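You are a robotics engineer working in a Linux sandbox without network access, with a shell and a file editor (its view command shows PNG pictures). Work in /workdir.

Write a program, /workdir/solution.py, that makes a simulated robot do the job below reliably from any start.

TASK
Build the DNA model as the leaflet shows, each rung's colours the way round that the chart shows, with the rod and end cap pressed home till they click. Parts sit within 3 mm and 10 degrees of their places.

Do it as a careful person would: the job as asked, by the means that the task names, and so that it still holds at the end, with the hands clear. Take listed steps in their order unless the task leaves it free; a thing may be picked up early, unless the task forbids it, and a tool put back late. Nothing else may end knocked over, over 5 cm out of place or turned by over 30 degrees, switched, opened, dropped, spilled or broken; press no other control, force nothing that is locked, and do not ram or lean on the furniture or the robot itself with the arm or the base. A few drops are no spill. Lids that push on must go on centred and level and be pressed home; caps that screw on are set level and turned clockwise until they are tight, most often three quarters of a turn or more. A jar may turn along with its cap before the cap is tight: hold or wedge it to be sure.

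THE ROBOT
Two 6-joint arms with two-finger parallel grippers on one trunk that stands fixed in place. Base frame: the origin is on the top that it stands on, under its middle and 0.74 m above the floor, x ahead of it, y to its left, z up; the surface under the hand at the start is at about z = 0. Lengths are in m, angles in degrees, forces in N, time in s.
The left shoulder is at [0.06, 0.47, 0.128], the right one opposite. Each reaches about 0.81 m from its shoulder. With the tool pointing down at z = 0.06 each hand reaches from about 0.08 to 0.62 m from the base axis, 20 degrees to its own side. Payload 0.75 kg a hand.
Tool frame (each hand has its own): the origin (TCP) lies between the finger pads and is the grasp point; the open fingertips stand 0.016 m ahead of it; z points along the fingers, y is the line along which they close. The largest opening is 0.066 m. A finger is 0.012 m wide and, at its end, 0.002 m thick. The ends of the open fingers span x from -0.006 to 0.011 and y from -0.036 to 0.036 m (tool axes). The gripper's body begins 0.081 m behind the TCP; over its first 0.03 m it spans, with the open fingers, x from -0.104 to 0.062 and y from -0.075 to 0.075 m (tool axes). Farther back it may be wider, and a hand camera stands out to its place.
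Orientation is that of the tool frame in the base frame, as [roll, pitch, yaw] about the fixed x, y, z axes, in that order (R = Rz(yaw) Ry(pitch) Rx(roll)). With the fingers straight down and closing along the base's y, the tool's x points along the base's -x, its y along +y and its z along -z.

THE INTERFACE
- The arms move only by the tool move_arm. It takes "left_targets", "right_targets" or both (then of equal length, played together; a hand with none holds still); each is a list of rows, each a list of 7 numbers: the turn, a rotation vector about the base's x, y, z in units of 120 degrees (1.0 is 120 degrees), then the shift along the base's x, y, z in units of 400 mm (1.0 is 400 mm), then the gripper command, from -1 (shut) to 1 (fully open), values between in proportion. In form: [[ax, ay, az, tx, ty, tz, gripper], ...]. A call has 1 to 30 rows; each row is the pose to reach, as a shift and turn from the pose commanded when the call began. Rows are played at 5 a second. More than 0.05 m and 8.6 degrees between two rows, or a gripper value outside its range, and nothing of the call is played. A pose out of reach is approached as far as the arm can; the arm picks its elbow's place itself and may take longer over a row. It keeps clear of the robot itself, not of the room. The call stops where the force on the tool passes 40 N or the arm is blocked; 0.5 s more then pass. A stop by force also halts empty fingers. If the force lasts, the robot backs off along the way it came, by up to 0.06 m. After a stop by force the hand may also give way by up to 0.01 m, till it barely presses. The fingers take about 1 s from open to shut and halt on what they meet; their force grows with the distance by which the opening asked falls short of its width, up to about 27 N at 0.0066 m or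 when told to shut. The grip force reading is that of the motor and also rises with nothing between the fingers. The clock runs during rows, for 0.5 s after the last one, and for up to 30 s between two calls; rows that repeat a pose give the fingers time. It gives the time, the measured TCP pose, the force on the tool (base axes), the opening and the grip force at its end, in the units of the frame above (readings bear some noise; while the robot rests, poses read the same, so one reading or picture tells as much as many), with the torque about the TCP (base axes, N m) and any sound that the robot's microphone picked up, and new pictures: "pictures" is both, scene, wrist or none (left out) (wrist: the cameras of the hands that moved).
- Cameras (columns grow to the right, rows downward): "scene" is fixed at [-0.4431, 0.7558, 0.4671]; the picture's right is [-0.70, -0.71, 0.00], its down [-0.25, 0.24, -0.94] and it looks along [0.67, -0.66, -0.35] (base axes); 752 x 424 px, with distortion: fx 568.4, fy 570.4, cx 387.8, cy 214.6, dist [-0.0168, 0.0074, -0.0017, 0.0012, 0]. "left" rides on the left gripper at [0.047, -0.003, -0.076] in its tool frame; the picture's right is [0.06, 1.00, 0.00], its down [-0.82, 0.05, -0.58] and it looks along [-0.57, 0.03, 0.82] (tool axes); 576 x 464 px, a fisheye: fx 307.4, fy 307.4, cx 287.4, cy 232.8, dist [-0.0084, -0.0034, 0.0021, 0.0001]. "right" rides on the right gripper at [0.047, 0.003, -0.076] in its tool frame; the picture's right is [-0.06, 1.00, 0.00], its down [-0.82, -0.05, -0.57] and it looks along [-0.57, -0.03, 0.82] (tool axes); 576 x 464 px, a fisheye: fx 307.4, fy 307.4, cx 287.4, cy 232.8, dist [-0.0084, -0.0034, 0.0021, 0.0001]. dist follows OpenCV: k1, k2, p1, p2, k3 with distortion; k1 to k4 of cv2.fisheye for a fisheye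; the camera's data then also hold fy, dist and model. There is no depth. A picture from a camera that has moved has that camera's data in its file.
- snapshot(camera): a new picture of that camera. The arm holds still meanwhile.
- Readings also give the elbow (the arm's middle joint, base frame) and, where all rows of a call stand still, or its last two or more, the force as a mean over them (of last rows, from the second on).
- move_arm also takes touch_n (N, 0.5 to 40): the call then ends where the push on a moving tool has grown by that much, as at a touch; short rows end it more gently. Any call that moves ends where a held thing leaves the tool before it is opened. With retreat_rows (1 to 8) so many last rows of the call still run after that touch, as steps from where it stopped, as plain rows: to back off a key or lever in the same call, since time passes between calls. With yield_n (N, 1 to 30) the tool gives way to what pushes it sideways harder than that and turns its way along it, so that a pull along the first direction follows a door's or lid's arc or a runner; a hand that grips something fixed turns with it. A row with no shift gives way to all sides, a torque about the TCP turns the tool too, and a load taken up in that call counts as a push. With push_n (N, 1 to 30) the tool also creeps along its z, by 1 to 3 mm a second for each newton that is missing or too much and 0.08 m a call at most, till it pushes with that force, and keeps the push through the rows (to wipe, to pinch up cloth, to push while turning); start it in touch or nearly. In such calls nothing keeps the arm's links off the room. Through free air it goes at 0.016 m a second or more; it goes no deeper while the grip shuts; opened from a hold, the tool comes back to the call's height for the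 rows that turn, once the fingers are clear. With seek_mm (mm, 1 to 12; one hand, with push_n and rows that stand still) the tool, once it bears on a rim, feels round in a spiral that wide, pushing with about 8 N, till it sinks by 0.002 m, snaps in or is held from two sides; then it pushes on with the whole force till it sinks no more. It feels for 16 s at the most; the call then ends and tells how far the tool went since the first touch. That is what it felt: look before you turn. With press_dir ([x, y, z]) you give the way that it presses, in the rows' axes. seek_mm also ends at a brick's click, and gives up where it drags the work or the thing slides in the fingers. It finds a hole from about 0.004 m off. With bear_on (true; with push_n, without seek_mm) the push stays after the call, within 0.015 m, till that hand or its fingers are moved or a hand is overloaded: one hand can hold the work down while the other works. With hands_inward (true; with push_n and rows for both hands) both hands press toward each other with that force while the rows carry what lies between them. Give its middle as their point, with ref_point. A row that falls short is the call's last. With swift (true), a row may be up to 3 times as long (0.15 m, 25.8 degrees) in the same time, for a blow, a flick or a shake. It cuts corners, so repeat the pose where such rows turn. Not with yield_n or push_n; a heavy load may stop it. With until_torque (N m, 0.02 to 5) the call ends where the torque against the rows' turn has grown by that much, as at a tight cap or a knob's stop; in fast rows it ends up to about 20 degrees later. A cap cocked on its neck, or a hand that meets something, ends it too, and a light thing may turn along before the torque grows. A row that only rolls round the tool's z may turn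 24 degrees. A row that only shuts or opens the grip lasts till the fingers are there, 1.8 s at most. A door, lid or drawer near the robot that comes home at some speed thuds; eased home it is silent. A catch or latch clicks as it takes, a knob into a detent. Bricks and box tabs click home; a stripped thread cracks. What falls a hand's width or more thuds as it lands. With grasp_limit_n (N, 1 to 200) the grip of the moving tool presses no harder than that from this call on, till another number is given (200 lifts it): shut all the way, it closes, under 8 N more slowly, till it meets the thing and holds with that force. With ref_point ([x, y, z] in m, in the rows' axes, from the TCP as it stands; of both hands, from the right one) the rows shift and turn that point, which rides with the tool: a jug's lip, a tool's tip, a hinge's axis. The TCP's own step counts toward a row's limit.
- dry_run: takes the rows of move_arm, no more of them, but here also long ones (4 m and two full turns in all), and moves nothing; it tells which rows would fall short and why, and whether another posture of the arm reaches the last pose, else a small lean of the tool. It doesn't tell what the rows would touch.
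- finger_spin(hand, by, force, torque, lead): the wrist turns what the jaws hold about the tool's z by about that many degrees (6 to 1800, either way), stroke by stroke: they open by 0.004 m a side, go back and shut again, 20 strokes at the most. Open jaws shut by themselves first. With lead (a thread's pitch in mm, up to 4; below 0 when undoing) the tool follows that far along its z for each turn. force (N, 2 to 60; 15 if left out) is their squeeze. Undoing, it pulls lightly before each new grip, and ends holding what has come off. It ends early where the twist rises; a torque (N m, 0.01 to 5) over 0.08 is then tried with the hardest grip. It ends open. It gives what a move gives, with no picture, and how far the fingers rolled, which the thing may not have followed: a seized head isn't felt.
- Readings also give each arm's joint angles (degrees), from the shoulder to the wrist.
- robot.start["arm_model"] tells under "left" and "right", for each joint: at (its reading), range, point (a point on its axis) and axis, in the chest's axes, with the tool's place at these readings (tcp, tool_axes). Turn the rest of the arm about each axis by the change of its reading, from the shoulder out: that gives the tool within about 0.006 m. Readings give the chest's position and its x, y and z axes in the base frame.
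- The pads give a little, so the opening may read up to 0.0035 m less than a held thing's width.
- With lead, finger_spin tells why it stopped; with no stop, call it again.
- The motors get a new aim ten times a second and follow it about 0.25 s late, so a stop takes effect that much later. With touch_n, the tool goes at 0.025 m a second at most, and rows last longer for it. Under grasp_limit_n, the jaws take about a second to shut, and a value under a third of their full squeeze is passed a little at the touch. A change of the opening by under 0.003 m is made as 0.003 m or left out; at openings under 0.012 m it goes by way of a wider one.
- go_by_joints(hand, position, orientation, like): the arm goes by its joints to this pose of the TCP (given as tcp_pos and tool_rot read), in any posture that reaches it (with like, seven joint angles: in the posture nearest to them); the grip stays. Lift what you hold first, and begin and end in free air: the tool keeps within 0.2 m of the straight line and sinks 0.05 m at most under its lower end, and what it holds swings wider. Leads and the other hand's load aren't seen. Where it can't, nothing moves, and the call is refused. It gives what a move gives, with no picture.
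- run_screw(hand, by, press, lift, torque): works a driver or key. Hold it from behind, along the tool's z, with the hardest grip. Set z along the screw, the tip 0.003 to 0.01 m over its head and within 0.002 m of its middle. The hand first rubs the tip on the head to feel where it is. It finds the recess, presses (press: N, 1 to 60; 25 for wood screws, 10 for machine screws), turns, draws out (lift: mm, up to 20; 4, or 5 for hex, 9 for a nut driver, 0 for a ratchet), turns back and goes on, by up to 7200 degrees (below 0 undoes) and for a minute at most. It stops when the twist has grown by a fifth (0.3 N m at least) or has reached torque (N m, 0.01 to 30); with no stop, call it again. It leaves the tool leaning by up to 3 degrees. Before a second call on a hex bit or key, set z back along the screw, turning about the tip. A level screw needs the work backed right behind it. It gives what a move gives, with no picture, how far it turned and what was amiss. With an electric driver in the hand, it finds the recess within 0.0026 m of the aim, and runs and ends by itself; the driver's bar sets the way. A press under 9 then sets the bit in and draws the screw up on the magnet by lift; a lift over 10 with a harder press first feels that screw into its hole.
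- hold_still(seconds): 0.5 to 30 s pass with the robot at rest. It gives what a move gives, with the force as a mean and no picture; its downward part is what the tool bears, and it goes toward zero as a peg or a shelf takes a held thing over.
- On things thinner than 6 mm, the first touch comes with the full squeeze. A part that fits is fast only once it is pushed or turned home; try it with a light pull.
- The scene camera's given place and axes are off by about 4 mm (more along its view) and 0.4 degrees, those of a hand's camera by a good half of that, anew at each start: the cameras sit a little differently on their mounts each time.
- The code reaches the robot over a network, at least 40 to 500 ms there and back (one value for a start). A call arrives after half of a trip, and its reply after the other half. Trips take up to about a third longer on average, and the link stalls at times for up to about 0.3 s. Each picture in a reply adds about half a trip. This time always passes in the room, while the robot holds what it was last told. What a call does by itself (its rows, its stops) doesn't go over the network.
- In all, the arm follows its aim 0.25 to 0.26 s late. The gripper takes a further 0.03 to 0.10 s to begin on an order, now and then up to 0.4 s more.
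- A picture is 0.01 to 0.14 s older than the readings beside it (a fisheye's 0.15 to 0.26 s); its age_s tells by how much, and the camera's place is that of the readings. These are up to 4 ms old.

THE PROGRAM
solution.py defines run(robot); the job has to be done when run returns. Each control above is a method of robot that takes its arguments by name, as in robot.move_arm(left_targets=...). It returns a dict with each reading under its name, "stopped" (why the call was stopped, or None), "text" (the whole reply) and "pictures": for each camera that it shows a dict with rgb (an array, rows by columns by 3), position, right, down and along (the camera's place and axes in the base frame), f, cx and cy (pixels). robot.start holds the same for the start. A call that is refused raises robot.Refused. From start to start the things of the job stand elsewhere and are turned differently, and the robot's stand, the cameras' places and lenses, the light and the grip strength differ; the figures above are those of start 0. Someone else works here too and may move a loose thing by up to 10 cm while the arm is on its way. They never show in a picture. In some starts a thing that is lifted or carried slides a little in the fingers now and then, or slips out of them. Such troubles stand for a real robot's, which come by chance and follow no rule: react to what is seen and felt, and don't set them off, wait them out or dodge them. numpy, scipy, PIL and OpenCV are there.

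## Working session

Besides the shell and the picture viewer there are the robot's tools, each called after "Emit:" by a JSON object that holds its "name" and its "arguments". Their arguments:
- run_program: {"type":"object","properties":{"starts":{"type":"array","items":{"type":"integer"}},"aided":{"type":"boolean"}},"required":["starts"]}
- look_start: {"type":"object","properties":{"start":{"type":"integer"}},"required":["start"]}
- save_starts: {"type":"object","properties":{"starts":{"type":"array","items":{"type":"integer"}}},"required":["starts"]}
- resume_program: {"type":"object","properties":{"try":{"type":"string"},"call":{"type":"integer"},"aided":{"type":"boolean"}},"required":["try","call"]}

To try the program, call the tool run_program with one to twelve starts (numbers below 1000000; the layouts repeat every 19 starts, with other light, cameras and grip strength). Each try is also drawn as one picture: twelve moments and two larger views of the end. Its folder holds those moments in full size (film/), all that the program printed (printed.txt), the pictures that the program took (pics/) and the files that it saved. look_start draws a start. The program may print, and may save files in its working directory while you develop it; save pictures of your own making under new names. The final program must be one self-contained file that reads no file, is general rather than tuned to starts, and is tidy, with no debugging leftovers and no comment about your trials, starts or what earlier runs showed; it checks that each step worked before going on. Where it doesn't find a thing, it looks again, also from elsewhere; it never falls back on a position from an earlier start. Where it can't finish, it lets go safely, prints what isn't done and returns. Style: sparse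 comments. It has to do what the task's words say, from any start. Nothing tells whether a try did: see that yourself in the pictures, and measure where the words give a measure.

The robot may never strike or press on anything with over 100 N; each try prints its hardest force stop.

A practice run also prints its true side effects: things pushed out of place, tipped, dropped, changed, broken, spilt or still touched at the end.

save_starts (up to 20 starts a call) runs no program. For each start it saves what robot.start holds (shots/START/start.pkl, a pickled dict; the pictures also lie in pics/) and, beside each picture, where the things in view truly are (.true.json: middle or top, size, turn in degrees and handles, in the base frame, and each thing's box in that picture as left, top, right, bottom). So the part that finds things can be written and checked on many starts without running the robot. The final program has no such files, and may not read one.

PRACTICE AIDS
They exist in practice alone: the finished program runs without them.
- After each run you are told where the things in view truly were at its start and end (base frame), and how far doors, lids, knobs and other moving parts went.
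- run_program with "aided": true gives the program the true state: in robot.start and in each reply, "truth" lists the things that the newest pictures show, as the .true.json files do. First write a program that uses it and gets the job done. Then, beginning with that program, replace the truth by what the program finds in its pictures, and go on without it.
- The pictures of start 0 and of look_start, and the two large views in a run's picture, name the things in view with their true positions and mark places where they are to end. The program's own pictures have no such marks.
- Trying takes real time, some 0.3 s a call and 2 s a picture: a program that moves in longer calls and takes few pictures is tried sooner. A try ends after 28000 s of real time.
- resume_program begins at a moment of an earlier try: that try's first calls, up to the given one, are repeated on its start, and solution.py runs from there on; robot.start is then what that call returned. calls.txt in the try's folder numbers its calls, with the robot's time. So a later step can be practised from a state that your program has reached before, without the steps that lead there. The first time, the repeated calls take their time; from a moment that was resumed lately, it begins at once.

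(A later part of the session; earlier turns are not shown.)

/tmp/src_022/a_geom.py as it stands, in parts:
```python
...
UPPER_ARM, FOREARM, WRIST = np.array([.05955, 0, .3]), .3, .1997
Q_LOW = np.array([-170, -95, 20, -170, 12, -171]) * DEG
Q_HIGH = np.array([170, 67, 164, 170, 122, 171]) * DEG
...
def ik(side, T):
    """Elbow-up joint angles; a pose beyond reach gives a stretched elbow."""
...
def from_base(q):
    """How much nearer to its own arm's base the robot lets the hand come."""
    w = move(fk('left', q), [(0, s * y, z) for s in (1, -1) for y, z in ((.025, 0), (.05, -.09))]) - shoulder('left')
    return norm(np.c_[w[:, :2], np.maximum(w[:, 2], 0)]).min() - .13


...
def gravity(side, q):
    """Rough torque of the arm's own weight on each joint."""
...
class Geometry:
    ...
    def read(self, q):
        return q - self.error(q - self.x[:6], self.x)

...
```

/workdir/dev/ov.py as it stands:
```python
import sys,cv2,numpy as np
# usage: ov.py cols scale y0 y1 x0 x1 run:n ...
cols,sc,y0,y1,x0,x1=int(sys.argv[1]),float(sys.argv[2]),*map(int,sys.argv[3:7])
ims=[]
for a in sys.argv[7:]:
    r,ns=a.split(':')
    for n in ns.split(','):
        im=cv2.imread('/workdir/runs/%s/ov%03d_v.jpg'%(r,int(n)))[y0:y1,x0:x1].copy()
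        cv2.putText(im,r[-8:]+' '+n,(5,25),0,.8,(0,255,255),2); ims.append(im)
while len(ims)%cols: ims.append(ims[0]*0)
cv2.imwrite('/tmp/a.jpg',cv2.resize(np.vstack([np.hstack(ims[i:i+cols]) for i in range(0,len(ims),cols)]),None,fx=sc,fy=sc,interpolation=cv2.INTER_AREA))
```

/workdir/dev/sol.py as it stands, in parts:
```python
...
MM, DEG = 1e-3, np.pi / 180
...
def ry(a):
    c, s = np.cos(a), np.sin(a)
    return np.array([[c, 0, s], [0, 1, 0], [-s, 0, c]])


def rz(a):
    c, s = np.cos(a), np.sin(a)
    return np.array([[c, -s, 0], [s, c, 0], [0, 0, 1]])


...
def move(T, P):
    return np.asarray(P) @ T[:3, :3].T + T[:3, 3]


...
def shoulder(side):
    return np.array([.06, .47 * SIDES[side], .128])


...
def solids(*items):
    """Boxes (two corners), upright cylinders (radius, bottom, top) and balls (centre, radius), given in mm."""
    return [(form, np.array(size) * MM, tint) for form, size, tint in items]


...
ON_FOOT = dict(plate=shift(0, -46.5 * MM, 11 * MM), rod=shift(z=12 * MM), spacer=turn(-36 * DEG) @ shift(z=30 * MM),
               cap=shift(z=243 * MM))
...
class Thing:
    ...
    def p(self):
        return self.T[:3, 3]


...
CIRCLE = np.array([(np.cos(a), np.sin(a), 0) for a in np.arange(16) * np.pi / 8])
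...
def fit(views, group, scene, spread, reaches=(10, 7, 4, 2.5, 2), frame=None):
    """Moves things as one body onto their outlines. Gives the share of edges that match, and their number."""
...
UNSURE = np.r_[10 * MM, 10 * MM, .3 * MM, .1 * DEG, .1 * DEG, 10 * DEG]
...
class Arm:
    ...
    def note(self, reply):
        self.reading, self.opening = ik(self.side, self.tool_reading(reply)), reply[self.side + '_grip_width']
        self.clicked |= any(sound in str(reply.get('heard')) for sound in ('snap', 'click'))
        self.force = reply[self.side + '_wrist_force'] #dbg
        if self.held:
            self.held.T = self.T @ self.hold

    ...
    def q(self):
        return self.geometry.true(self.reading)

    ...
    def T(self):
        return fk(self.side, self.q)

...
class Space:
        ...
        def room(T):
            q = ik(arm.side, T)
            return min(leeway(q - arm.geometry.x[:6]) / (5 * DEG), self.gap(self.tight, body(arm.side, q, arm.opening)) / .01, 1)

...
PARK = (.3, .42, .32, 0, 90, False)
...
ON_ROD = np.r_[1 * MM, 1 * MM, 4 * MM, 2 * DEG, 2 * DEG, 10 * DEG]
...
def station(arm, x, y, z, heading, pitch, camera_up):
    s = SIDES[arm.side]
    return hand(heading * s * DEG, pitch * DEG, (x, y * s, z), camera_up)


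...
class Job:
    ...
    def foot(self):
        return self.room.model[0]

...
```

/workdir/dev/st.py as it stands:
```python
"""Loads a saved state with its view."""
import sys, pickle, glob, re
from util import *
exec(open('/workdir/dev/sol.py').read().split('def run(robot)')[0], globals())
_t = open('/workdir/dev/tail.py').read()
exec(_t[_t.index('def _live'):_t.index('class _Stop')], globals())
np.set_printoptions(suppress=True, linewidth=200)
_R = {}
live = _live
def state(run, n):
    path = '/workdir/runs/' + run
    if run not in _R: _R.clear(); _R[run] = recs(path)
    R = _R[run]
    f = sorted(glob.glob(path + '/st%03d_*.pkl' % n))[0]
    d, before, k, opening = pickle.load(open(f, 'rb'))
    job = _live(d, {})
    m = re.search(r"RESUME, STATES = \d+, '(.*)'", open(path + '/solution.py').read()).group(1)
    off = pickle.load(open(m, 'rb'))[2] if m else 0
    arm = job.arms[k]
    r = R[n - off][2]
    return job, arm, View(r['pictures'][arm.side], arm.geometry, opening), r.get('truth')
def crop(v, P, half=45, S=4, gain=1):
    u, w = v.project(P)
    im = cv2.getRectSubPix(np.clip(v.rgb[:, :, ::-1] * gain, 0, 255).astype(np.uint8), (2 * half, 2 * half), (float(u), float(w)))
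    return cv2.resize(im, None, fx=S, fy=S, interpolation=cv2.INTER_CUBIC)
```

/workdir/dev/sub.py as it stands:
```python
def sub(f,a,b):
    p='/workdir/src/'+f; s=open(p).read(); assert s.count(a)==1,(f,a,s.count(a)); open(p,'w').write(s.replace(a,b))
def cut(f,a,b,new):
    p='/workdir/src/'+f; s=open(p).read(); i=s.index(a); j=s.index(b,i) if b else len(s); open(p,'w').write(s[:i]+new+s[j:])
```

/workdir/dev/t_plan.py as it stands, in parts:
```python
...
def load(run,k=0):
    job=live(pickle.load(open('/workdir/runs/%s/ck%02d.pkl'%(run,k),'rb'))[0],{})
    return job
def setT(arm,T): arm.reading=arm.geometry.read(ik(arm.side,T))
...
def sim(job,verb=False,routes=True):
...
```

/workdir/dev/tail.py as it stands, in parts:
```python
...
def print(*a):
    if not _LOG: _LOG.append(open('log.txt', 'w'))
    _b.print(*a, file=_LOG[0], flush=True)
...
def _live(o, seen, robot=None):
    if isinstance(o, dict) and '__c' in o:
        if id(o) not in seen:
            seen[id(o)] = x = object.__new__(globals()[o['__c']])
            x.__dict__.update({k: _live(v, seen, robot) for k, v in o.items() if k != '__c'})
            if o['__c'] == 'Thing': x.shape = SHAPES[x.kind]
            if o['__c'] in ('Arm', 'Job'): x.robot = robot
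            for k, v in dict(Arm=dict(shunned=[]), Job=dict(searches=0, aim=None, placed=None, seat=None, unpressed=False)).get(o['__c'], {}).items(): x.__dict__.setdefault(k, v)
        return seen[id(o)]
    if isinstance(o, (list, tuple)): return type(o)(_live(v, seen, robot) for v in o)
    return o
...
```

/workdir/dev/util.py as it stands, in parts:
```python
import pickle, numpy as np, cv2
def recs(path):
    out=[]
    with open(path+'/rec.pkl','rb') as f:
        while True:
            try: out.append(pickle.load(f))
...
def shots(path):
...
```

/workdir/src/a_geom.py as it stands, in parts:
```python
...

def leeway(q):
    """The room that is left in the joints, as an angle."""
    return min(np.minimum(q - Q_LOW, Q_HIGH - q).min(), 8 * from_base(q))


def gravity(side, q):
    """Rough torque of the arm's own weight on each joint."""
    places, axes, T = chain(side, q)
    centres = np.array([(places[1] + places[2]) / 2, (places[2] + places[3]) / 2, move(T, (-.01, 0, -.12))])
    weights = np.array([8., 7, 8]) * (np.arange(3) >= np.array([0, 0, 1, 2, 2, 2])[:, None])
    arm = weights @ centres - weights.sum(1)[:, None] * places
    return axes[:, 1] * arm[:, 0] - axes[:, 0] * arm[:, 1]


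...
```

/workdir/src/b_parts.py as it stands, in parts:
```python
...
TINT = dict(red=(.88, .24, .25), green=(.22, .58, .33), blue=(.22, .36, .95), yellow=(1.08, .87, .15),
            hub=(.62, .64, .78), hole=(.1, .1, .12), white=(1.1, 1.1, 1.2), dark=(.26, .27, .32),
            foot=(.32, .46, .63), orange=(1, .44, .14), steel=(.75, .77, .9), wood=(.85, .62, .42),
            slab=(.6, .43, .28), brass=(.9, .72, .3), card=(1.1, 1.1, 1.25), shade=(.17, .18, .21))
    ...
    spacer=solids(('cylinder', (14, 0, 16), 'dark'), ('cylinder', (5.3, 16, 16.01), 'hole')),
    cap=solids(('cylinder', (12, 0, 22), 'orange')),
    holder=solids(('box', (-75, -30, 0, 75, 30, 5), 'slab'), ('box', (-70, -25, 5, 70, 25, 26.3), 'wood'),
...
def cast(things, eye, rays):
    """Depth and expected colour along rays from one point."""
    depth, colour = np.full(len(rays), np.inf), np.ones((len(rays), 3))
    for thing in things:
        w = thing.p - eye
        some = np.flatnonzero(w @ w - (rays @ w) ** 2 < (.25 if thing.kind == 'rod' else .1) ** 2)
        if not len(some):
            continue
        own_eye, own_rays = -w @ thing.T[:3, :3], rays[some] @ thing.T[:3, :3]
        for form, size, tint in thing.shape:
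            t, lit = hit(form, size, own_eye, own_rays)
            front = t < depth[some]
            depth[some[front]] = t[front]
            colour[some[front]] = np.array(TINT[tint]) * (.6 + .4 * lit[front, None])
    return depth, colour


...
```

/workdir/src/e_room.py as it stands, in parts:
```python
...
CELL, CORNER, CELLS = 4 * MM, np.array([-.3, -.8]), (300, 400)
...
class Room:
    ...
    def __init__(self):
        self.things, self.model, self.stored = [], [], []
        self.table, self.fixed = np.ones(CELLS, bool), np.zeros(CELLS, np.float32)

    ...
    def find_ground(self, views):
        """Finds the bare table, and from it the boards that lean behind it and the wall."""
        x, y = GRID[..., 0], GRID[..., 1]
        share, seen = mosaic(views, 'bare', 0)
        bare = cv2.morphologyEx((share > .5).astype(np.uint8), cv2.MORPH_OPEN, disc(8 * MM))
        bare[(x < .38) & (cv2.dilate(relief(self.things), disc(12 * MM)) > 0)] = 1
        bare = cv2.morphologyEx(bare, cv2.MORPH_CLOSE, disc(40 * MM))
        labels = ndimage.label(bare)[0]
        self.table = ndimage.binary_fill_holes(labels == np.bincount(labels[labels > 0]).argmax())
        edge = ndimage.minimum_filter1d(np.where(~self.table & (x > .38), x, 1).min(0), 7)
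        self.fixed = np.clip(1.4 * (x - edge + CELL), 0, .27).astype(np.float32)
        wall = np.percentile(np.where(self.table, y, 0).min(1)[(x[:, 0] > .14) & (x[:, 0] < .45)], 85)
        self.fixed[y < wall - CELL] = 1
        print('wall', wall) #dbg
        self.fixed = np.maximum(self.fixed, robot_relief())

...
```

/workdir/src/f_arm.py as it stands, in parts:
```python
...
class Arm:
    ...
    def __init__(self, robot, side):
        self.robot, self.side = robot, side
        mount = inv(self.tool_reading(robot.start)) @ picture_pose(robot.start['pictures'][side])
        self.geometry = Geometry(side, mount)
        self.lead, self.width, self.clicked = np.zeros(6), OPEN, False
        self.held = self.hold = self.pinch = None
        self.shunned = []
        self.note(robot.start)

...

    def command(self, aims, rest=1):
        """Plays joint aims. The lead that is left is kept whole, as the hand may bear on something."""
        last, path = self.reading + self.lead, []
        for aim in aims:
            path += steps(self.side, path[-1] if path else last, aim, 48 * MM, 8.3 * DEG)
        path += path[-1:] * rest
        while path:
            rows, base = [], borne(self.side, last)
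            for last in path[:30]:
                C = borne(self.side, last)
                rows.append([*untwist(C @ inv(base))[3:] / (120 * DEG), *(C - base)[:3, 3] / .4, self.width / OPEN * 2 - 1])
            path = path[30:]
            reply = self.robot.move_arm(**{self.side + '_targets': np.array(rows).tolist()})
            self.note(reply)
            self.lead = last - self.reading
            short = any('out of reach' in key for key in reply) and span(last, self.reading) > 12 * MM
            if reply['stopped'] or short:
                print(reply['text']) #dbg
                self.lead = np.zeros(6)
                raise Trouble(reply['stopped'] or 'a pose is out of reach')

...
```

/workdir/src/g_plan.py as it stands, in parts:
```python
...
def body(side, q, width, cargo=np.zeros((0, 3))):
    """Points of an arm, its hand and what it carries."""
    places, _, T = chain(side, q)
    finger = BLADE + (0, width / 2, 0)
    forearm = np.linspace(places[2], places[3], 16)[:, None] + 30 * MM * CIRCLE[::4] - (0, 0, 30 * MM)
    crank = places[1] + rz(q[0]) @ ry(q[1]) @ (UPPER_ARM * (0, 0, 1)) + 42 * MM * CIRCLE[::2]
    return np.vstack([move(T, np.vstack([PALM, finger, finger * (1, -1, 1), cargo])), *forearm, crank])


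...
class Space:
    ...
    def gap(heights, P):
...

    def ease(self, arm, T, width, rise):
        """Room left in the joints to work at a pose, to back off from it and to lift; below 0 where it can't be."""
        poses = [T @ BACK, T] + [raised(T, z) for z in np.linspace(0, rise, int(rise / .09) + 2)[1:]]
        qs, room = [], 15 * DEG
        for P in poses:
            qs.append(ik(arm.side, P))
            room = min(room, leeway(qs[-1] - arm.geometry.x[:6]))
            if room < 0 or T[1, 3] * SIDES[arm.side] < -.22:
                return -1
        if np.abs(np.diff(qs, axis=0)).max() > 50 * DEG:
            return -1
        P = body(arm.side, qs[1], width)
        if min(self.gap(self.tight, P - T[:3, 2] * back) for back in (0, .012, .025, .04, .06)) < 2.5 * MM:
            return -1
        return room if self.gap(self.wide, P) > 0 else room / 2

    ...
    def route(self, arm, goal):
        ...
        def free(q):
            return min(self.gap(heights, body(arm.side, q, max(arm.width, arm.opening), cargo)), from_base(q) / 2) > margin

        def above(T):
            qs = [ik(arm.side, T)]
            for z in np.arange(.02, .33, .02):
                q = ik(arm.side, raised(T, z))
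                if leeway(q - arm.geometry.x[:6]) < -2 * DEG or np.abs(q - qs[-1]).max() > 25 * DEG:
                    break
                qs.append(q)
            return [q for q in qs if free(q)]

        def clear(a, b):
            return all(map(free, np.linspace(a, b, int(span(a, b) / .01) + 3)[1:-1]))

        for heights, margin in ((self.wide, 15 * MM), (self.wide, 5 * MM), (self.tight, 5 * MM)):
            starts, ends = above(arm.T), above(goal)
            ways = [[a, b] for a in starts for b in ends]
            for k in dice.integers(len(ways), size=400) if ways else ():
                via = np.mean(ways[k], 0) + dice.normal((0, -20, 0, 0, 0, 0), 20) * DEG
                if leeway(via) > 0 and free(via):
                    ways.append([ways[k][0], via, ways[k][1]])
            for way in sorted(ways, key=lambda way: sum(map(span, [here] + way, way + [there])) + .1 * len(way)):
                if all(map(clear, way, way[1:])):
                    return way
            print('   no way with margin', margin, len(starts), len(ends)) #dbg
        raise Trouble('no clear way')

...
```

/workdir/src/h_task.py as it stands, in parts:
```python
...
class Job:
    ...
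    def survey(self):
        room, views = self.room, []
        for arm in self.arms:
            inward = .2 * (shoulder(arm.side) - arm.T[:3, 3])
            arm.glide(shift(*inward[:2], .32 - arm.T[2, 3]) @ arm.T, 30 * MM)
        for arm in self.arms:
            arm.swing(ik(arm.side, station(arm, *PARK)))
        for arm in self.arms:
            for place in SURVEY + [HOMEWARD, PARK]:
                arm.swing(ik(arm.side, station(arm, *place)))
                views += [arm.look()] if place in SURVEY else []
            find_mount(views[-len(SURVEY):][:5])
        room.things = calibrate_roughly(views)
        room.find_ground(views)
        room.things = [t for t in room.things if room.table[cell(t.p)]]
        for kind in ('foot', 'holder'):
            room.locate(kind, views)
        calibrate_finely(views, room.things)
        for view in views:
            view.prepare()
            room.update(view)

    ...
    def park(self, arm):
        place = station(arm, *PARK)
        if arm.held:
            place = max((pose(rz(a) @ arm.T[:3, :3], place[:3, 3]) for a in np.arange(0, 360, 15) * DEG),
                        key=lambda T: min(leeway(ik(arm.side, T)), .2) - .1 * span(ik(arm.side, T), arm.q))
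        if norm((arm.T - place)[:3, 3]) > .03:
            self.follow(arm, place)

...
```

Emit:
{"name": "run_program", "arguments": {"starts": [3,14,16,18], "aided": true}}

```text
start 3: the program ran to its end; ended at 439 s after 211 calls; force stops 0; side effects: none; picture: runs/025_start3/film.png
truly, at the start (base frame, m): model foot middle [0.234, -0.009, 0.017], turned -19.0 degrees; black spacer middle [0.12, 0.298, 0.01], turned -66.0 degrees; red and green rung middle [0.144, -0.169, 0.012], turned -41.0 degrees; red and green rung middle [0.38, 0.407, 0.012], turned 121.0 degrees; yellow and blue rung middle [0.283, 0.137, 0.012], turned 8.0 degrees; yellow and blue rung middle [0.437, 0.091, 0.012], turned 170.0 degrees; yellow and blue rung middle [0.443, -0.264, 0.012], turned 10.0 degrees; red and green rung middle [0.418, 0.207, 0.012], turned 77.0 degrees; yellow and blue rung middle [0.397, -0.044, 0.012], turned -127.0 degrees; red and green rung middle [0.217, 0.438, 0.012], turned -161.0 degrees; red and green rung middle [0.142, 0.174, 0.012], turned -119.0 degrees; yellow and blue rung middle [0.395, -0.149, 0.012], turned 0.0 degrees; yellow and blue rung middle [0.442, -0.529, 0.012], turned 9.0 degrees; red and green rung middle [0.256, -0.416, 0.012], turned 95.0 degrees; name plate middle [0.406, -0.406, 0.043], turned 5.0 degrees; centre rod middle [0.479, -0.4, 0.13], turned -85.0 degrees
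truly, at the end (base frame, m): model foot middle [0.234, -0.009, 0.017], turned -19.0 degrees; black spacer middle [0.12, 0.298, 0.01], turned -66.0 degrees; red and green rung middle [0.144, -0.169, 0.012], turned -41.0 degrees; red and green rung middle [0.368, 0.297, 0.011], turned 152.0 degrees; yellow and blue rung middle [0.283, 0.137, 0.012], turned 8.0 degrees; yellow and blue rung middle [0.401, 0.126, 0.012], turned 130.0 degrees; yellow and blue rung middle [0.446, -0.27, 0.012], turned -7.0 degrees; red and green rung middle [0.42, 0.21, 0.012], turned 73.0 degrees; yellow and blue rung middle [0.354, -0.029, 0.012], turned -122.0 degrees; red and green rung middle [0.226, 0.355, 0.012], turned 88.0 degrees; red and green rung middle [0.142, 0.174, 0.012], turned -119.0 degrees; yellow and blue rung middle [0.395, -0.147, 0.012], turned -2.0 degrees; yellow and blue rung middle [0.429, -0.501, 0.012], turned 114.0 degrees; red and green rung middle [0.275, -0.289, 0.012], turned 95.0 degrees; name plate middle [0.368, -0.269, 0.002], turned -113.0 degrees; centre rod middle [0.422, -0.18, 0.019], turned -4.0 degrees
0 steps;

start 14: the program ran to its end; ended at 354 s after 192 calls; force stops 0; side effects: none; picture: runs/025_start14/film.png
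truly, at the start (base frame, m): model foot middle [0.234, 0.02, 0.017], turned -90.0 degrees; black spacer middle [0.259, 0.504, 0.01], turned -61.0 degrees; red and green rung middle [0.244, -0.258, 0.012], turned 106.0 degrees; red and green rung middle [0.374, 0.315, 0.012], turned 1.0 degrees; yellow and blue rung middle [0.142, 0.249, 0.012], turned -23.0 degrees; yellow and blue rung middle [0.366, 0.168, 0.012], turned -174.0 degrees; yellow and blue rung middle [0.363, -0.295, 0.012], turned 1.0 degrees; red and green rung middle [0.199, 0.154, 0.012], turned -171.0 degrees; yellow and blue rung middle [0.366, -0.069, 0.012], turned -65.0 degrees; red and green rung middle [0.224, 0.374, 0.012], turned 85.0 degrees; red and green rung middle [0.3, 0.244, 0.012], turned 6.0 degrees; yellow and blue rung middle [0.199, -0.119, 0.012], turned -22.0 degrees; yellow and blue rung middle [0.382, -0.193, 0.012], turned -19.0 degrees; red and green rung middle [0.098, -0.307, 0.012], turned -70.0 degrees; name plate middle [0.304, -0.395, 0.043], turned 1.0 degrees; centre rod middle [0.377, -0.393, 0.13], turned -89.0 degrees
truly, at the end (base frame, m): model foot middle [0.234, 0.02, 0.017], turned -90.0 degrees; black spacer middle [0.259, 0.504, 0.01], turned -61.0 degrees; red and green rung middle [0.244, -0.259, 0.012], turned 109.0 degrees; red and green rung middle [0.374, 0.315, 0.012], turned 1.0 degrees; yellow and blue rung middle [0.142, 0.249, 0.012], turned -23.0 degrees; yellow and blue rung middle [0.363, 0.175, 0.012], turned -170.0 degrees; yellow and blue rung middle [0.33, -0.218, 0.013], turned -65.0 degrees; red and green rung middle [0.197, 0.158, 0.012], turned -180.0 degrees; yellow and blue rung middle [0.366, -0.069, 0.012], turned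 -65.0 degrees; red and green rung middle [0.228, 0.377, 0.012], turned 67.0 degrees; red and green rung middle [0.281, 0.175, 0.012], turned 75.0 degrees; yellow and blue rung middle [0.22, -0.088, 0.012], turned -22.0 degrees; yellow and blue rung middle [0.387, -0.187, 0.012], turned -28.0 degrees; red and green rung middle [0.158, -0.157, 0.011], turned 33.0 degrees; name plate middle [0.318, -0.254, 0.002], turned 16.0 degrees; centre rod middle [0.223, -0.259, 0.02], turned -86.0 degrees
0 steps;

start 16: the program ran to its end; ended at 402 s after 224 calls; force stops 0; side effects: none; picture: runs/025_start16/film.png
truly, at the start (base frame, m): model foot middle [0.195, 0.036, 0.017], turned -88.0 degrees; black spacer middle [0.167, 0.207, 0.01], turned -168.0 degrees; red and green rung middle [0.256, -0.496, 0.012], turned 149.0 degrees; red and green rung middle [0.398, 0.356, 0.012], turned 29.0 degrees; yellow and blue rung middle [0.265, 0.494, 0.012], turned -180.0 degrees; yellow and blue rung middle [0.374, 0.154, 0.012], turned 152.0 degrees; yellow and blue rung middle [0.392, -0.253, 0.012], turned 25.0 degrees; red and green rung middle [0.045, 0.262, 0.012], turned 0.0 degrees; yellow and blue rung middle [0.41, 0.016, 0.012], turned -73.0 degrees; red and green rung middle [0.407, 0.461, 0.012], turned -20.0 degrees; red and green rung middle [0.404, 0.248, 0.012], turned 0.0 degrees; yellow and blue rung middle [0.221, -0.114, 0.012], turned -158.0 degrees; yellow and blue rung middle [0.359, -0.121, 0.012], turned -46.0 degrees; red and green rung middle [0.245, -0.258, 0.012], turned -145.0 degrees; name plate middle [0.301, -0.358, 0.043], turned 0.0 degrees; centre rod middle [0.374, -0.358, 0.13], turned -90.0 degrees
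truly, at the end (base frame, m): model foot middle [0.195, 0.036, 0.017], turned -88.0 degrees; black spacer middle [0.167, 0.207, 0.01], turned -168.0 degrees; red and green rung middle [0.256, -0.496, 0.012], turned 149.0 degrees; red and green rung middle [0.398, 0.356, 0.012], turned 29.0 degrees; yellow and blue rung middle [0.266, 0.495, 0.012], turned 172.0 degrees; yellow and blue rung middle [0.366, 0.139, 0.012], turned 129.0 degrees; yellow and blue rung middle [0.392, -0.254, 0.012], turned 27.0 degrees; red and green rung middle [0.045, 0.262, 0.012], turned 0.0 degrees; yellow and blue rung middle [0.273, -0.015, 0.011], turned -114.0 degrees; red and green rung middle [0.426, 0.51, 0.012], turned -40.0 degrees; red and green rung middle [0.297, 0.149, 0.012], turned -74.0 degrees; yellow and blue rung middle [0.171, -0.121, 0.012], turned -159.0 degrees; yellow and blue rung middle [0.359, -0.121, 0.012], turned -46.0 degrees; red and green rung middle [0.255, -0.231, 0.016], turned -171.0 degrees; name plate middle [0.323, -0.259, 0.002], turned 27.0 degrees; centre rod middle [0.218, -0.182, 0.013], turned 65.0 degrees
0 steps;

start 18: the program ran to its end; ended at 403 s after 187 calls; force stops 0; side effects: none; picture: runs/025_start18/film.png
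truly, at the start (base frame, m): model foot middle [0.256, -0.023, 0.017], turned 107.0 degrees; black spacer middle [0.367, 0.467, 0.01], turned -45.0 degrees; red and green rung middle [0.27, -0.254, 0.012], turned -172.0 degrees; red and green rung middle [0.145, 0.168, 0.012], turned 173.0 degrees; yellow and blue rung middle [0.292, 0.202, 0.012], turned -25.0 degrees; yellow and blue rung middle [0.377, 0.365, 0.012], turned 175.0 degrees; yellow and blue rung middle [0.427, -0.306, 0.012], turned -127.0 degrees; red and green rung middle [0.279, 0.115, 0.012], turned 3.0 degrees; yellow and blue rung middle [0.42, -0.193, 0.012], turned 177.0 degrees; red and green rung middle [0.202, 0.4, 0.012], turned -145.0 degrees; red and green rung middle [0.421, 0.15, 0.012], turned 112.0 degrees; yellow and blue rung middle [0.278, -0.154, 0.012], turned 179.0 degrees; yellow and blue rung middle [0.42, -0.114, 0.012], turned -166.0 degrees; red and green rung middle [0.282, -0.35, 0.012], turned 8.0 degrees; name plate middle [0.265, -0.451, 0.043], turned -25.0 degrees; centre rod middle [0.331, -0.482, 0.13], turned -115.0 degrees
truly, at the end (base frame, m): model foot middle [0.256, -0.023, 0.017], turned 107.0 degrees; black spacer middle [0.367, 0.467, 0.01], turned -45.0 degrees; red and green rung middle [0.28, -0.254, 0.012], turned 124.0 degrees; red and green rung middle [0.184, 0.115, 0.012], turned -129.0 degrees; yellow and blue rung middle [0.308, 0.212, 0.011], turned -10.0 degrees; yellow and blue rung middle [0.377, 0.365, 0.012], turned 175.0 degrees; yellow and blue rung middle [0.427, -0.306, 0.012], turned -127.0 degrees; red and green rung middle [0.28, 0.056, 0.019], turned 16.0 degrees; yellow and blue rung middle [0.368, -0.088, 0.012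], turned 31.0 degrees; red and green rung middle [0.202, 0.4, 0.012], turned -145.0 degrees; red and green rung middle [0.421, 0.15, 0.012], turned 112.0 degrees; yellow and blue rung middle [0.274, -0.138, 0.012], turned 164.0 degrees; yellow and blue rung middle [0.42, -0.118, 0.012], turned -170.0 degrees; red and green rung middle [0.282, -0.35, 0.012], turned 8.0 degrees; name plate middle [0.235, -0.312, 0.002], turned -3.0 degrees; centre rod middle [0.329, -0.482, 0.13], turned -112.0 degrees
0 steps;
```

```bash
cd /workdir; for r in runs/025*; do echo $r; grep -E 'DROP|FALLEN|trouble|wall|leant' $r/log.txt | cut -c1-170 | sed "s/'size[^]]*\], //; s/'foot_top_z.*//; s/{'name': //" | tr '\n' ';'; echo; done
```

```text
runs/025_start14
wall -0.5960000000000001;DROP plate 0.24 [ 0.29 -0.28  0.27];DROP rod 0.15 [ 0.35 -0.28  0.2 ];trouble cap it is not where it was;DROP yellow 0.19 [ 0.21 -0.08  0.2 ];DROP red 0.19 [ 0.14 -0.21  0.21];DROP yellow 0.15 [ 0.33 -0.21  0.17];DROP red 0.12 [0.29 0.17 0.13];DROP red 0.25 [0.23 0.36 0.07];FALLEN 'red and green rung', 'centre': [0.158, -0.157, 0.011], 'yaw': 33.0, 'tilt': 164, ;FALLEN 'name plate', 'centre': [0.318, -0.254, 0.002], 'yaw': 16.0, 'tilt': 90, ;FALLEN 'centre rod', 'centre': [0.223, -0.259, 0.02], 'yaw': -86.0, 'tilt': 97, ;   REPLY 189 {'the right upper arm leant on something, up to 33 N': '', 'stopped in row 5 (right hand)': 'the arm was blocked (upper arm on something outside); the comman;the right upper arm leant on something, up to 33 N;
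runs/025_start16
wall -0.5960000000000001;   REPLY 61 {'the right upper arm leant on something, up to 12 N': '', 'heard': 'thud'};   REPLY 62 {'the right upper arm leant on something, up to 18 N': ''};DROP plate 0.25 [ 0.29 -0.25  0.28];   REPLY 63 {'the right upper arm leant on something, up to 16 N': ''};DROP rod 0.25 [ 0.34 -0.26  0.29];trouble cap it is not where it was;DROP red 0.08 [0.36 0.17 0.1 ];DROP yellow 0.21 [0.28 0.5  0.07];DROP red 0.12 [ 0.26 -0.17  0.14];trouble red a pose is out of reach;DROP yellow 0.11 [0.38 0.01 0.13];DROP red 0.21 [0.4  0.47 0.22];DROP red 0.17 [0.33 0.18 0.19];trouble yellow the grip missed;FALLEN 'yellow and blue rung', 'centre': [0.273, -0.015, 0.011], 'yaw': -114.0, 'tilt': 164, ;FALLEN 'red and green rung', 'centre': [0.255, -0.231, 0.016], 'yaw': -171.0, 'tilt': 16, ;FALLEN 'name plate', 'centre': [0.323, -0.259, 0.002], 'yaw': 27.0, 'tilt': 90, ;FALLEN 'centre rod', 'centre': [0.218, -0.182, 0.013], 'yaw': 65.0, 'tilt': 86, ;
runs/025_start18
wall -0.648;DROP plate 0.14 [ 0.25 -0.31  0.17];DROP rod 0.15 [ 0.34 -0.48  0.15];trouble cap it is not where it was;DROP red 0.12 [ 0.26 -0.18  0.14];DROP red 0.07 [0.18 0.12 0.09];trouble red no clear way;DROP yellow 0.2 [ 0.37 -0.13  0.22];DROP red 0.21 [0.27 0.08 0.23];DROP yellow 0.22 [0.28 0.14 0.24];FALLEN 'yellow and blue rung', 'centre': [0.308, 0.212, 0.011], 'yaw': -10.0, 'tilt': 164, ;FALLEN 'red and green rung', 'centre': [0.28, 0.056, 0.019], 'yaw': 16.0, 'tilt': 173, ;FALLEN 'name plate', 'centre': [0.235, -0.312, 0.002], 'yaw': -3.0, 'tilt': 90, ;
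runs/025_start3
wall -0.648;DROP plate 0.11 [ 0.35 -0.29  0.15];DROP rod 0.19 [ 0.41 -0.29  0.23];trouble cap it is not where it was;DROP red 0.19 [0.24 0.31 0.21];DROP red 0.12 [0.34 0.29 0.14];DROP yellow 0.19 [ 0.35 -0.04  0.21];DROP yellow 0.19 [ 0.43 -0.53  0.2 ];DROP red 0.22 [ 0.26 -0.29  0.24];DROP yellow 0.21 [0.38 0.06 0.22];FALLEN 'red and green rung', 'centre': [0.368, 0.297, 0.011], 'yaw': 152.0, 'tilt': 164, ;FALLEN 'name plate', 'centre': [0.368, -0.269, 0.002], 'yaw': -113.0, 'tilt': 90, ;FALLEN 'centre rod', 'centre': [0.422, -0.18, 0.019], 'yaw': -4.0, 'tilt': 90, ;
```

```bash
cd /workdir; grep -H 'fit cap' runs/02[25]*/log.txt | cut -c1-130; cd dev; python - <<'E'
from st import *
def corner(q): return shoulder('right')+.3*(rz(q[0])@ry(q[1]))[:,2]
for run in ('025_start14','025_start16'):
    R=recs('/workdir/runs/'+run)
    ys=[(corner(np.array(r[2]['right_joint angles'])*DEG)[1].round(3).item(),n) for n,r in enumerate(R) if 'right_joint angles' in r[2]]
    print(run,sorted(ys)[:14],[n for n,r in enumerate(R) for k in r[2] if 'leant' in k])
R=recs('/workdir/runs/025_start14')
for n in range(185,193): print(n,R[n][0],R[n][2].get('right_joint angles'),len(R[n][1].get('right_targets',[])))
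E
cd ../runs; a=$(for r in 025_start3 025_start18; do echo -n "$r:$(grep 'fit cap' $r/log.txt | head -1 | awk '{print $1}') "; done); python ../dev/ov.py 2 1 200 600 350 800 $a
```

```text
runs/022_start3/log.txt:   483 fit cap share 0.53 19 [-1.5 -0.9 -0.2  0.  -0.  -0. ]
runs/022_start3/log.txt:   491 fit cap share 0.96 25 [ 0.4 -0.4 -1.1  0.2  2.9 -0. ]
runs/022_start3/log.txt:   504 fit cap share 0.83 29 [-0.  -0.1 -4.4  0.1 -0.  -0. ]
runs/022_start4/log.txt:   639 fit cap share 0.48 29 [ 0.  -0.1 -0.1 -0.  -0.   0. ]
runs/022_start4/log.txt:   648 fit cap share 0.84 31 [ 1.2  0.2 -3.6  0.   0.  -0. ]
runs/022_start4/log.txt:   661 fit cap share 0.55 29 [ 0.1 -0.1 -4.8  0.3  0.7  0. ]
runs/025_start14/log.txt:   85 fit cap share 0.31 18 [ 3.  -0.9 -0.  -0.   0.  -0. ]
runs/025_start16/log.txt:   82 fit cap share 0.37 22 [ 2.4 -1.7 -0.  -0.   0.  -0. ]
runs/025_start18/log.txt:   81 fit cap share 0.36 21 [ 2.2 -0.4 -0.1  0.   0.  -0. ]
runs/025_start3/log.txt:   81 fit cap share 0.37 22 [ 1.2 -0.3 -0.  -0.   0.  -0. ]
025_start14 [(-0.563, 189), (-0.544, 123), (-0.542, 124), (-0.542, 188), (-0.541, 60), (-0.538, 121), (-0.538, 122), (-0.535, 176), (-0.535, 182), (-0.534, 36), (-0.534, 51), (-0.534, 190), (-0.529, 61), (-0.529, 120)] [189]
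025_start16 [(-0.557, 61), (-0.557, 62), (-0.552, 63), (-0.539, 51), (-0.538, 205), (-0.534, 36), (-0.534, 52), (-0.526, 60), (-0.526, 223), (-0.521, 59), (-0.52, 213), (-0.519, 215), (-0.516, 74), (-0.515, 54)] [61, 62, 63]
185 snapshot None 0
186 move_arm [19.8, -12.9, 0.0, 144.4, 50.8, 33.3, -88.4] 10
187 snapshot None 0
188 move_arm [52.5, -17.6, 0.0, 75.3, 1.3, 111.6, -0.8] 12
189 move_arm [52.4, -23.0, 0.0, 94.0, 1.2, 98.8, -0.8] 13
190 move_arm [52.4, -15.5, 0.0, 70.0, 1.3, 114.9, -0.7] 5
191 move_arm [22.5, -30.5, 0.0, 153.6, 44.6, 45.0, -87.9] 12
192 snapshot None 0
```

View /tmp/a.jpg

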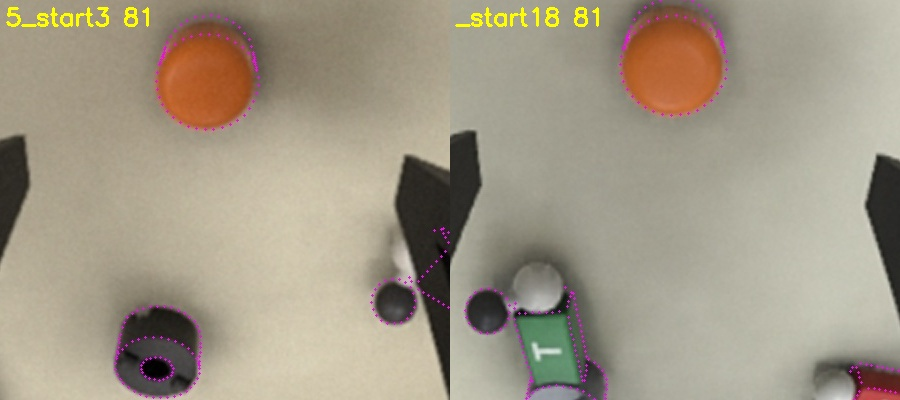

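```bash
cd /workdir/dev; cat > q.py <<'E'
from st import *
def corner(q): return shoulder('right')+.3*(rz(q[0])@ry(q[1]))[:,2]
for run,ns in (('025_start14',(189,123,124,188,60)),('025_start16',(61,62,63,51,205)),('022_start0',(51,52,53,209))):
    R=recs('/workdir/runs/'+run)
    job=live(pickle.load(open(sorted(glob.glob('/workdir/runs/%s/st*.pkl'%run))[0],'rb'))[0],{}); arm=job.arms[1]
    for n in ns:
        arm.note(R[n][2]); print(run,n,corner(arm.q)[1].round(3),(arm.q[:3]/DEG).round(), [k[-10:] for k in R[n][2] if 'leant' in k])
S=[state(r,n) for r,n in (('025_start3',81),('025_start18',81),('025_start14',85),('025_start16',82),('022_start3',483),('022_start4',639),('022_start3',504),('022_start4',661))]
for shape in ([(12,0,22)],[(12,0,20)],[(12,0,19),(10.5,19,22)],[(12,0,20),(10,20,22)],[(11.7,0,20),(9.7,20,22)],[(12,0,18),(10,18,22)],[(11.7,0,21)],[(11.5,0,22)],[(11.5,0,20),(9.5,20,22)],[(11,0,22)]):
    out=[]
    for job,arm,v,tr in S:
        cap=[t for t in job.room.things if t.kind=='cap'][0]; T=cap.T
        cap.shape=solids(*[('cylinder',s,'orange') for s in shape])
        high=cap.p[2]>.1
        if high: cap.T=job.foot.T@ON_FOOT['cap']
        T0=cap.T
        s,c=fit([v],[cap],job.room.things,ON_ROD if high else UNSURE)
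        out.append('%.2f/%d'%(s,c)+('z%.1f'%((cap.p-T0[:3,3])[2]/MM) if high else '')); cap.T=T
    print(shape,out)
cv2.imwrite('/tmp/a.jpg',np.hstack([crop(v,move([t for t in job.room.things if t.kind=='cap'][0].T,(0,0,.012)),40,4,1.2) for job,arm,v,tr in S[4:]]))
E
python q.py
```

```text
025_start14 189 -0.563 [ 52. -23.  94.] ['up to 33 N']
025_start14 123 -0.544 [ 60. -17. 119.] []
025_start14 124 -0.542 [ 60. -16.  91.] []
025_start14 188 -0.542 [ 52. -18.  75.] []
025_start14 60 -0.541 [ 48. -19. 102.] []
025_start16 61 -0.556 [ 52. -21.  99.] ['up to 12 N']
025_start16 62 -0.556 [ 52. -21.  99.] ['up to 18 N']
025_start16 63 -0.55 [ 52. -20.  92.] ['up to 16 N']
025_start16 51 -0.539 [ 33. -25. 134.] []
025_start16 205 -0.536 [ 59. -15.  91.] []
022_start0 51 -0.619 [ 57. -37. 135.] ['up to 41 N']
022_start0 52 -0.619 [ 57. -36. 135.] []
022_start0 53 -0.62 [ 57. -37. 131.] ['up to 14 N']
022_start0 209 -0.593 [106. -25. 120.] []
[(12, 0, 22)] ['0.37/22', '0.37/22', '0.31/18', '0.37/22', '0.53/19', '0.48/29', '0.85/29z-4.4', '0.52/27z-4.8']
[(12, 0, 20)] ['0.47/28', '0.48/29', '0.31/19', '0.40/24', '1.00/36', '0.61/36', '0.85/29z-2.6', '0.56/30z-3.0']
[(12, 0, 19), (10.5, 19, 22)] ['0.63/44', '0.67/45', '0.43/30', '0.50/34', '1.00/36', '0.67/47', '0.85/29z-1.6', '0.62/38z-2.1']
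[(12, 0, 20), (10, 20, 22)] ['0.47/28', '0.48/29', '0.31/19', '0.40/24', '1.00/36', '0.61/36', '0.85/29z-2.6', '0.56/30z-3.0']
[(11.7, 0, 20), (9.7, 20, 22)] ['0.55/33', '0.61/36', '0.44/27', '0.50/29', '1.00/36', '0.61/36', '0.85/29z0.8', '0.58/30z-0.7']
[(12, 0, 18), (10, 18, 22)] ['0.62/41', '0.65/42', '0.46/30', '0.52/33', '1.00/36', '0.67/45', '0.85/29z-0.7', '0.63/37z-1.1']
[(11.7, 0, 21)] ['0.58/35', '0.59/35', '0.44/27', '0.49/29', '1.00/36', '0.59/35', '0.85/29z-0.1', '0.58/31z-1.7']
[(11.5, 0, 22)] ['0.58/35', '0.58/35', '0.43/26', '0.51/30', '1.00/36', '0.59/35', '0.85/29z1.2', '0.59/32z-0.8']
[(11.5, 0, 20), (9.5, 20, 22)] ['0.57/34', '0.62/37', '0.46/28', '0.52/30', '1.00/36', '0.68/40', '0.85/29z3.1', '0.62/34z1.2']
[(11, 0, 22)] ['0.60/36', '0.50/30', '0.42/25', '0.52/32', '0.94/34', '0.59/35', '0.00/0z0.0', '0.61/34z3.7']
```

View /tmp/a.jpg

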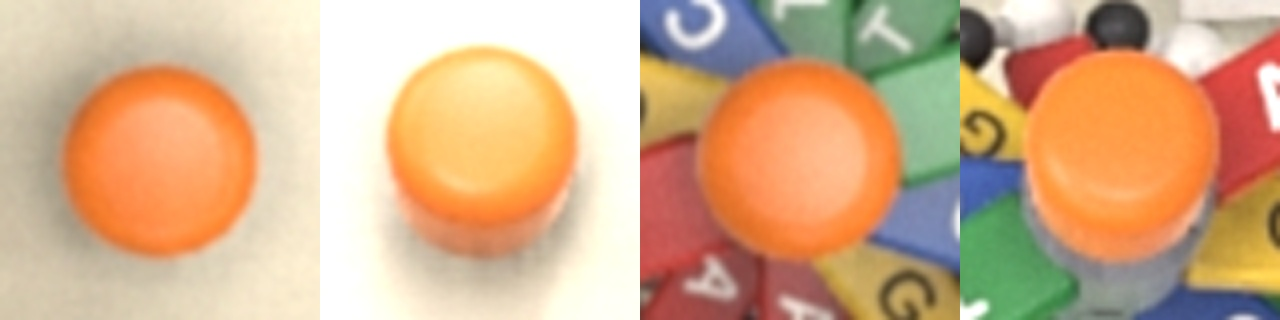

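```bash
cd /workdir/dev; python - <<'E'
from sub import *
import re
sub('b_parts.py',"cap=solids(('cylinder', (12, 0, 22), 'orange')),","cap=solids(('cylinder', (11.9, 0, 19), 'orange'), ('cylinder', (10.2, 19, 22), 'orange')),")
sub('b_parts.py',"            colour[some[front]] = np.array(TINT[tint]) * (.6 + .4 * lit[front, None])\n",
 "            colour[some[front]] = np.array(TINT[tint]) * (1 if thing.kind == 'cap' else .6 + .4 * lit[front, None])\n")
sub('b_parts.py',"orange=(1, .44, .14)","orange=(.92, .42, .15)")
sub('g_plan.py','''    crank = places[1] + rz(q[0]) @ ry(q[1]) @ (UPPER_ARM * (0, 0, 1)) + 42 * MM * CIRCLE[::2]
''','')
sub('g_plan.py',"*forearm, crank])","*forearm])")
sub('g_plan.py','"""Points of an arm, its hand and what it carries."""','"""Points of a hand, its forearm and what it carries."""')
cut('a_geom.py','def leeway(q):','def gravity(','')
sub('f_arm.py','''        self.shunned = []
''','''        self.shunned, self.wall = [], -1
''')
sub('f_arm.py','''    def command(self, aims, rest=1):
''','''    def clearance(self, q):
        """How much nearer the hand may come to the arm's base, or the upper arm to the wall."""
        crank = shoulder(self.side) + rz(q[0]) @ ry(q[1]) @ (UPPER_ARM * (0, 0, 1))
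        return min(from_base(q), crank[1] - self.wall - 50 * MM)

    def leeway(self, q):
        """The room that is left in the joints, as an angle."""
        reading = q - self.geometry.x[:6]
        return min(np.minimum(reading - Q_LOW, Q_HIGH - reading).min(), 8 * self.clearance(q))

    def command(self, aims, rest=1):
''')
s=open('/workdir/src/g_plan.py').read()
s=s.replace('leeway(qs[-1] - arm.geometry.x[:6])','arm.leeway(qs[-1])').replace('leeway(q - arm.geometry.x[:6])','arm.leeway(q)').replace('if leeway(via)','if arm.leeway(via)').replace('from_base(q) / 2) > margin','arm.clearance(q) + margin) > margin')
s=s.replace('''            return min(self.gap(heights, body(arm.side, q, max(arm.width, arm.opening), cargo)), arm.clearance(q) + margin) > margin
''','''            P = body(arm.side, q, max(arm.width, arm.opening), cargo)
            return self.gap(heights, P) > margin and arm.clearance(q) > margin - 7 * MM
''')
open('/workdir/src/g_plan.py','w').write(s)
sub('h_task.py','min(leeway(ik(arm.side, T)), .2)','min(arm.leeway(ik(arm.side, T)), .2)')
sub('e_room.py','''        wall = np.percentile(''','''        self.wall = np.percentile(''')
sub('e_room.py','''y < wall - CELL] = 1
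        print('wall', wall)''','''y < self.wall - CELL] = 1
        print('wall', self.wall)''')
sub('e_room.py','''self.things, self.model, self.stored = [], [], []''','''self.things, self.model, self.stored, self.wall = [], [], [], -1''')
sub('h_task.py','''        room.find_ground(views)
''','''        room.find_ground(views)
        for arm in self.arms:
            arm.wall = room.wall
''')
p='/workdir/dev/tail.py'; s=open(p).read()
s=s.replace("Arm=dict(shunned=[])","Arm=dict(shunned=[], wall=-.65)")
open(p,'w').write(s)
E
grep -n 'leeway\|from_base' ../src/*.py | cut -c1-170; ./build.sh; sed -i '/^for run,ns in/,/leant/d; s/^for shape in (.*/for shape in ([(11.9,0,19),(10.2,19,22)],[(12,0,18.5),(11,18.5,21),(9.5,21,22)],[(12,0,18),(10.5,18,22)]):/' q.py; python q.py; cat t_plan.py
```

```text
../src/a_geom.py:143:def from_base(q):
../src/f_arm.py:66:        return min(from_base(q), crank[1] - self.wall - 50 * MM)
../src/f_arm.py:68:    def leeway(self, q):
../src/g_plan.py:84:            room = min(room, arm.leeway(qs[-1]))
../src/g_plan.py:121:                if arm.leeway(q) < -2 * DEG or np.abs(q - qs[-1]).max() > 25 * DEG:
../src/g_plan.py:134:                if arm.leeway(via) > 0 and free(via):
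../src/g_plan.py:146:            return min(arm.leeway(q) / (5 * DEG), self.gap(self.tight, body(arm.side, q, arm.opening)) / .01, 1)
../src/h_task.py:92:                        key=lambda T: min(arm.leeway(ik(arm.side, T)), .2) - .1 * span(ik(arm.side, T), arm.q))
[(11.9, 0, 19), (10.2, 19, 22)] ['0.70/43', '0.75/44', '0.41/24', '0.58/34', '0.94/34', '0.82/49', '0.85/29z-0.6', '0.81/44z-0.8']
[(12, 0, 18.5), (11, 18.5, 21), (9.5, 21, 22)] ['0.69/47', '0.74/51', '0.42/29', '0.62/42', '0.94/34', '0.83/55', '0.85/29z-1.2', '0.83/50z-0.8']
[(12, 0, 18), (10.5, 18, 22)] ['0.68/42', '0.75/48', '0.42/28', '0.60/37', '0.94/34', '0.82/50', '0.85/29z-0.8', '0.80/44z-0.2']
from st import *
import time,copy,builtins
def load(run,k=0):
    job=live(pickle.load(open('/workdir/runs/%s/ck%02d.pkl'%(run,k),'rb'))[0],{})
    return job
def setT(arm,T): arm.reading=arm.geometry.read(ik(arm.side,T))
def go(R,a,T):
    t=time.time(); w=Space(R,[a.held]).route(a,T); setT(a,T)
    return '%d/%.1fs'%(len(w),time.time()-t)
def sim(job,verb=False,routes=True):
    R,arms=job.room,job.arms; foot=R.model[0]; n=0; worst=0; fails=[]
    for kind,seat in STEPS[len(R.model)-1:]:
        for k in range(4):
            t=time.time(); rise=sum(mouth(kind,seat))
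            try: part,arm,grip,A,B,last=plan(R,arms,kind,foot.T@seat,rise)
            except Trouble as e:
                fails.append((len(R.model)-1,kind,str(e))); part=R.of(kind)[0]; part.T=foot.T@seat; R.model.append(part); break
            t=time.time()-t; worst=max(worst,t)
            part.T=A; r1=r2=''
            try:
                if routes:
                    arm.opening=OPEN; r1=go(R,arm,A@grip.T@BACK); setT(arm,A@grip.T); arm.pinch=grip; arm.take(part); arm.opening=grip.width; arm.width=0
                    if kind not in LOOSE: setT(arm,raised(arm.T,.035))
                    r2=go(R,arm,raised(B@grip.T,rise if last else .025))
            except Trouble as e: fails.append((len(R.model)-1,kind,str(e)))
            arm.held=None; setT(arm,B@grip.T@BACK); part.T=B; arm.opening=arm.width=grip.gape
            if verb: builtins.print('    ',kind,arm.side,grip.name,A[:2,3].round(3),'->',B[:2,3].round(3),last,'%.1fs'%t,r1,r2)
            if last: R.model.append(part); break
            n+=1
        else: fails.append((len(R.model)-1,kind,'loop')); part.T=foot.T@seat; R.model.append(part)
    return 'foot %s %d relays %d worst %.1fs %s'%(foot.p[:2].round(3),yaw(foot.T)/DEG,n,worst,fails)
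import st; st.print=lambda *a:None
RUNS=['008_start2']+['013_start%d'%k for k in (1,5,13)]+['016_start%d'%k for k in (6,7,8,10,11,12)]
if __name__=='__main__':
    for run in sys.argv[1:] or RUNS:
        job=load(run); job.room.fixed=np.maximum(np.where(norm(GRID)<.15,0,job.room.fixed),robot_relief()).astype(np.float32)
        builtins.print(run,sim(job,len(sys.argv)>1),flush=True)
```

```bash
cd /workdir/dev; cat > q.py <<'E'
from t_plan import *
for run,w in (('025_start14',-.596),('025_start16',-.596),('022_start4',-.6),('025_start18',-.648),('022_start0',-.652)):
    job=live(pickle.load(open(sorted(glob.glob('/workdir/runs/%s/st*.pkl'%run))[0],'rb'))[0],{})
    for a in job.arms: a.wall=w; setT(a,station(a,*PARK)); a.held=None
    builtins.print(run,sim(job),flush=True)
E
python q.py; cd ../runs; python ../dev/ov.py 2 1 100 600 300 850 025_start14:85 025_start16:82
```

```text
025_start14 foot [0.235 0.018] -90 relays 1 worst 0.3s []
025_start16 foot [0.2   0.038] -87 relays 4 worst 0.4s []
022_start4 foot [0.424 0.034] -100 relays 3 worst 0.5s []
025_start18 foot [ 0.258 -0.024] 106 relays 3 worst 0.7s []
022_start0 foot [ 0.126 -0.014] 100 relays 6 worst 6.5s []
```

View /tmp/a.jpg

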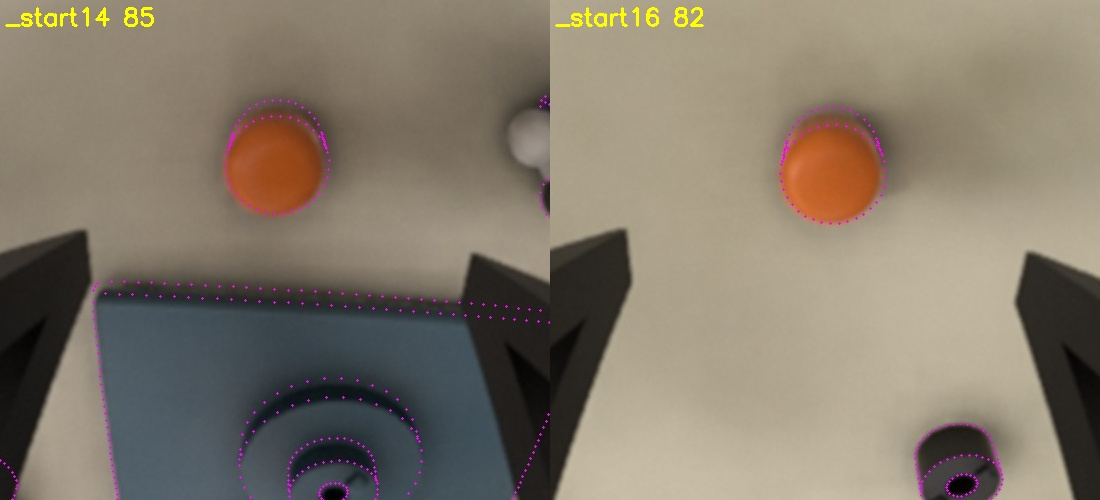

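```bash
cd /workdir; for r in 3 14 16 18; do echo $r $(awk '/FALLEN/{printf "%s%s: ", $3, $4; f=1} f&&/fit foot/{printf "%s ", $1}' runs/025_start$r/log.txt); done; cd dev; cat > q.py <<'E'
from st import *
ims=[]
for run in ('025_start3','025_start14','025_start16','025_start18'):
    L=open('/workdir/runs/%s/log.txt'%run).read().split('\n'); R=recs('/workdir/runs/'+run)
    for i,l in enumerate(L):
        if l.startswith('FALLEN') and 'plate' not in l:
            n=[int(m.split()[0]) for m in L[i+1:i+9] if 'fit foot' in m][:1]
            if n: ims.append(cv2.resize(list(R[n[0]][2]['pictures'].values())[0]['rgb'][:380,60:516,::-1].copy(),None,fx=.9,fy=.9))
while len(ims)%3: ims.append(ims[0]*0)
cv2.imwrite('/tmp/a.jpg',np.vstack([np.hstack(ims[i:i+3]) for i in range(0,len(ims),3)]))
E
python q.py
```

```text
3 'redand: 200 202 'nameplate',: 205 207 'centrerod',: 209 211
14 'redand: 181 183 'nameplate',: 185 187 'centrerod',: 192
16 'yellowand: 210 212 'redand: 214 216 'nameplate',: 218 220 'centrerod',: 222 224
18 'yellowand: 175 177 'redand: 179 181 'nameplate',: 184 187
```

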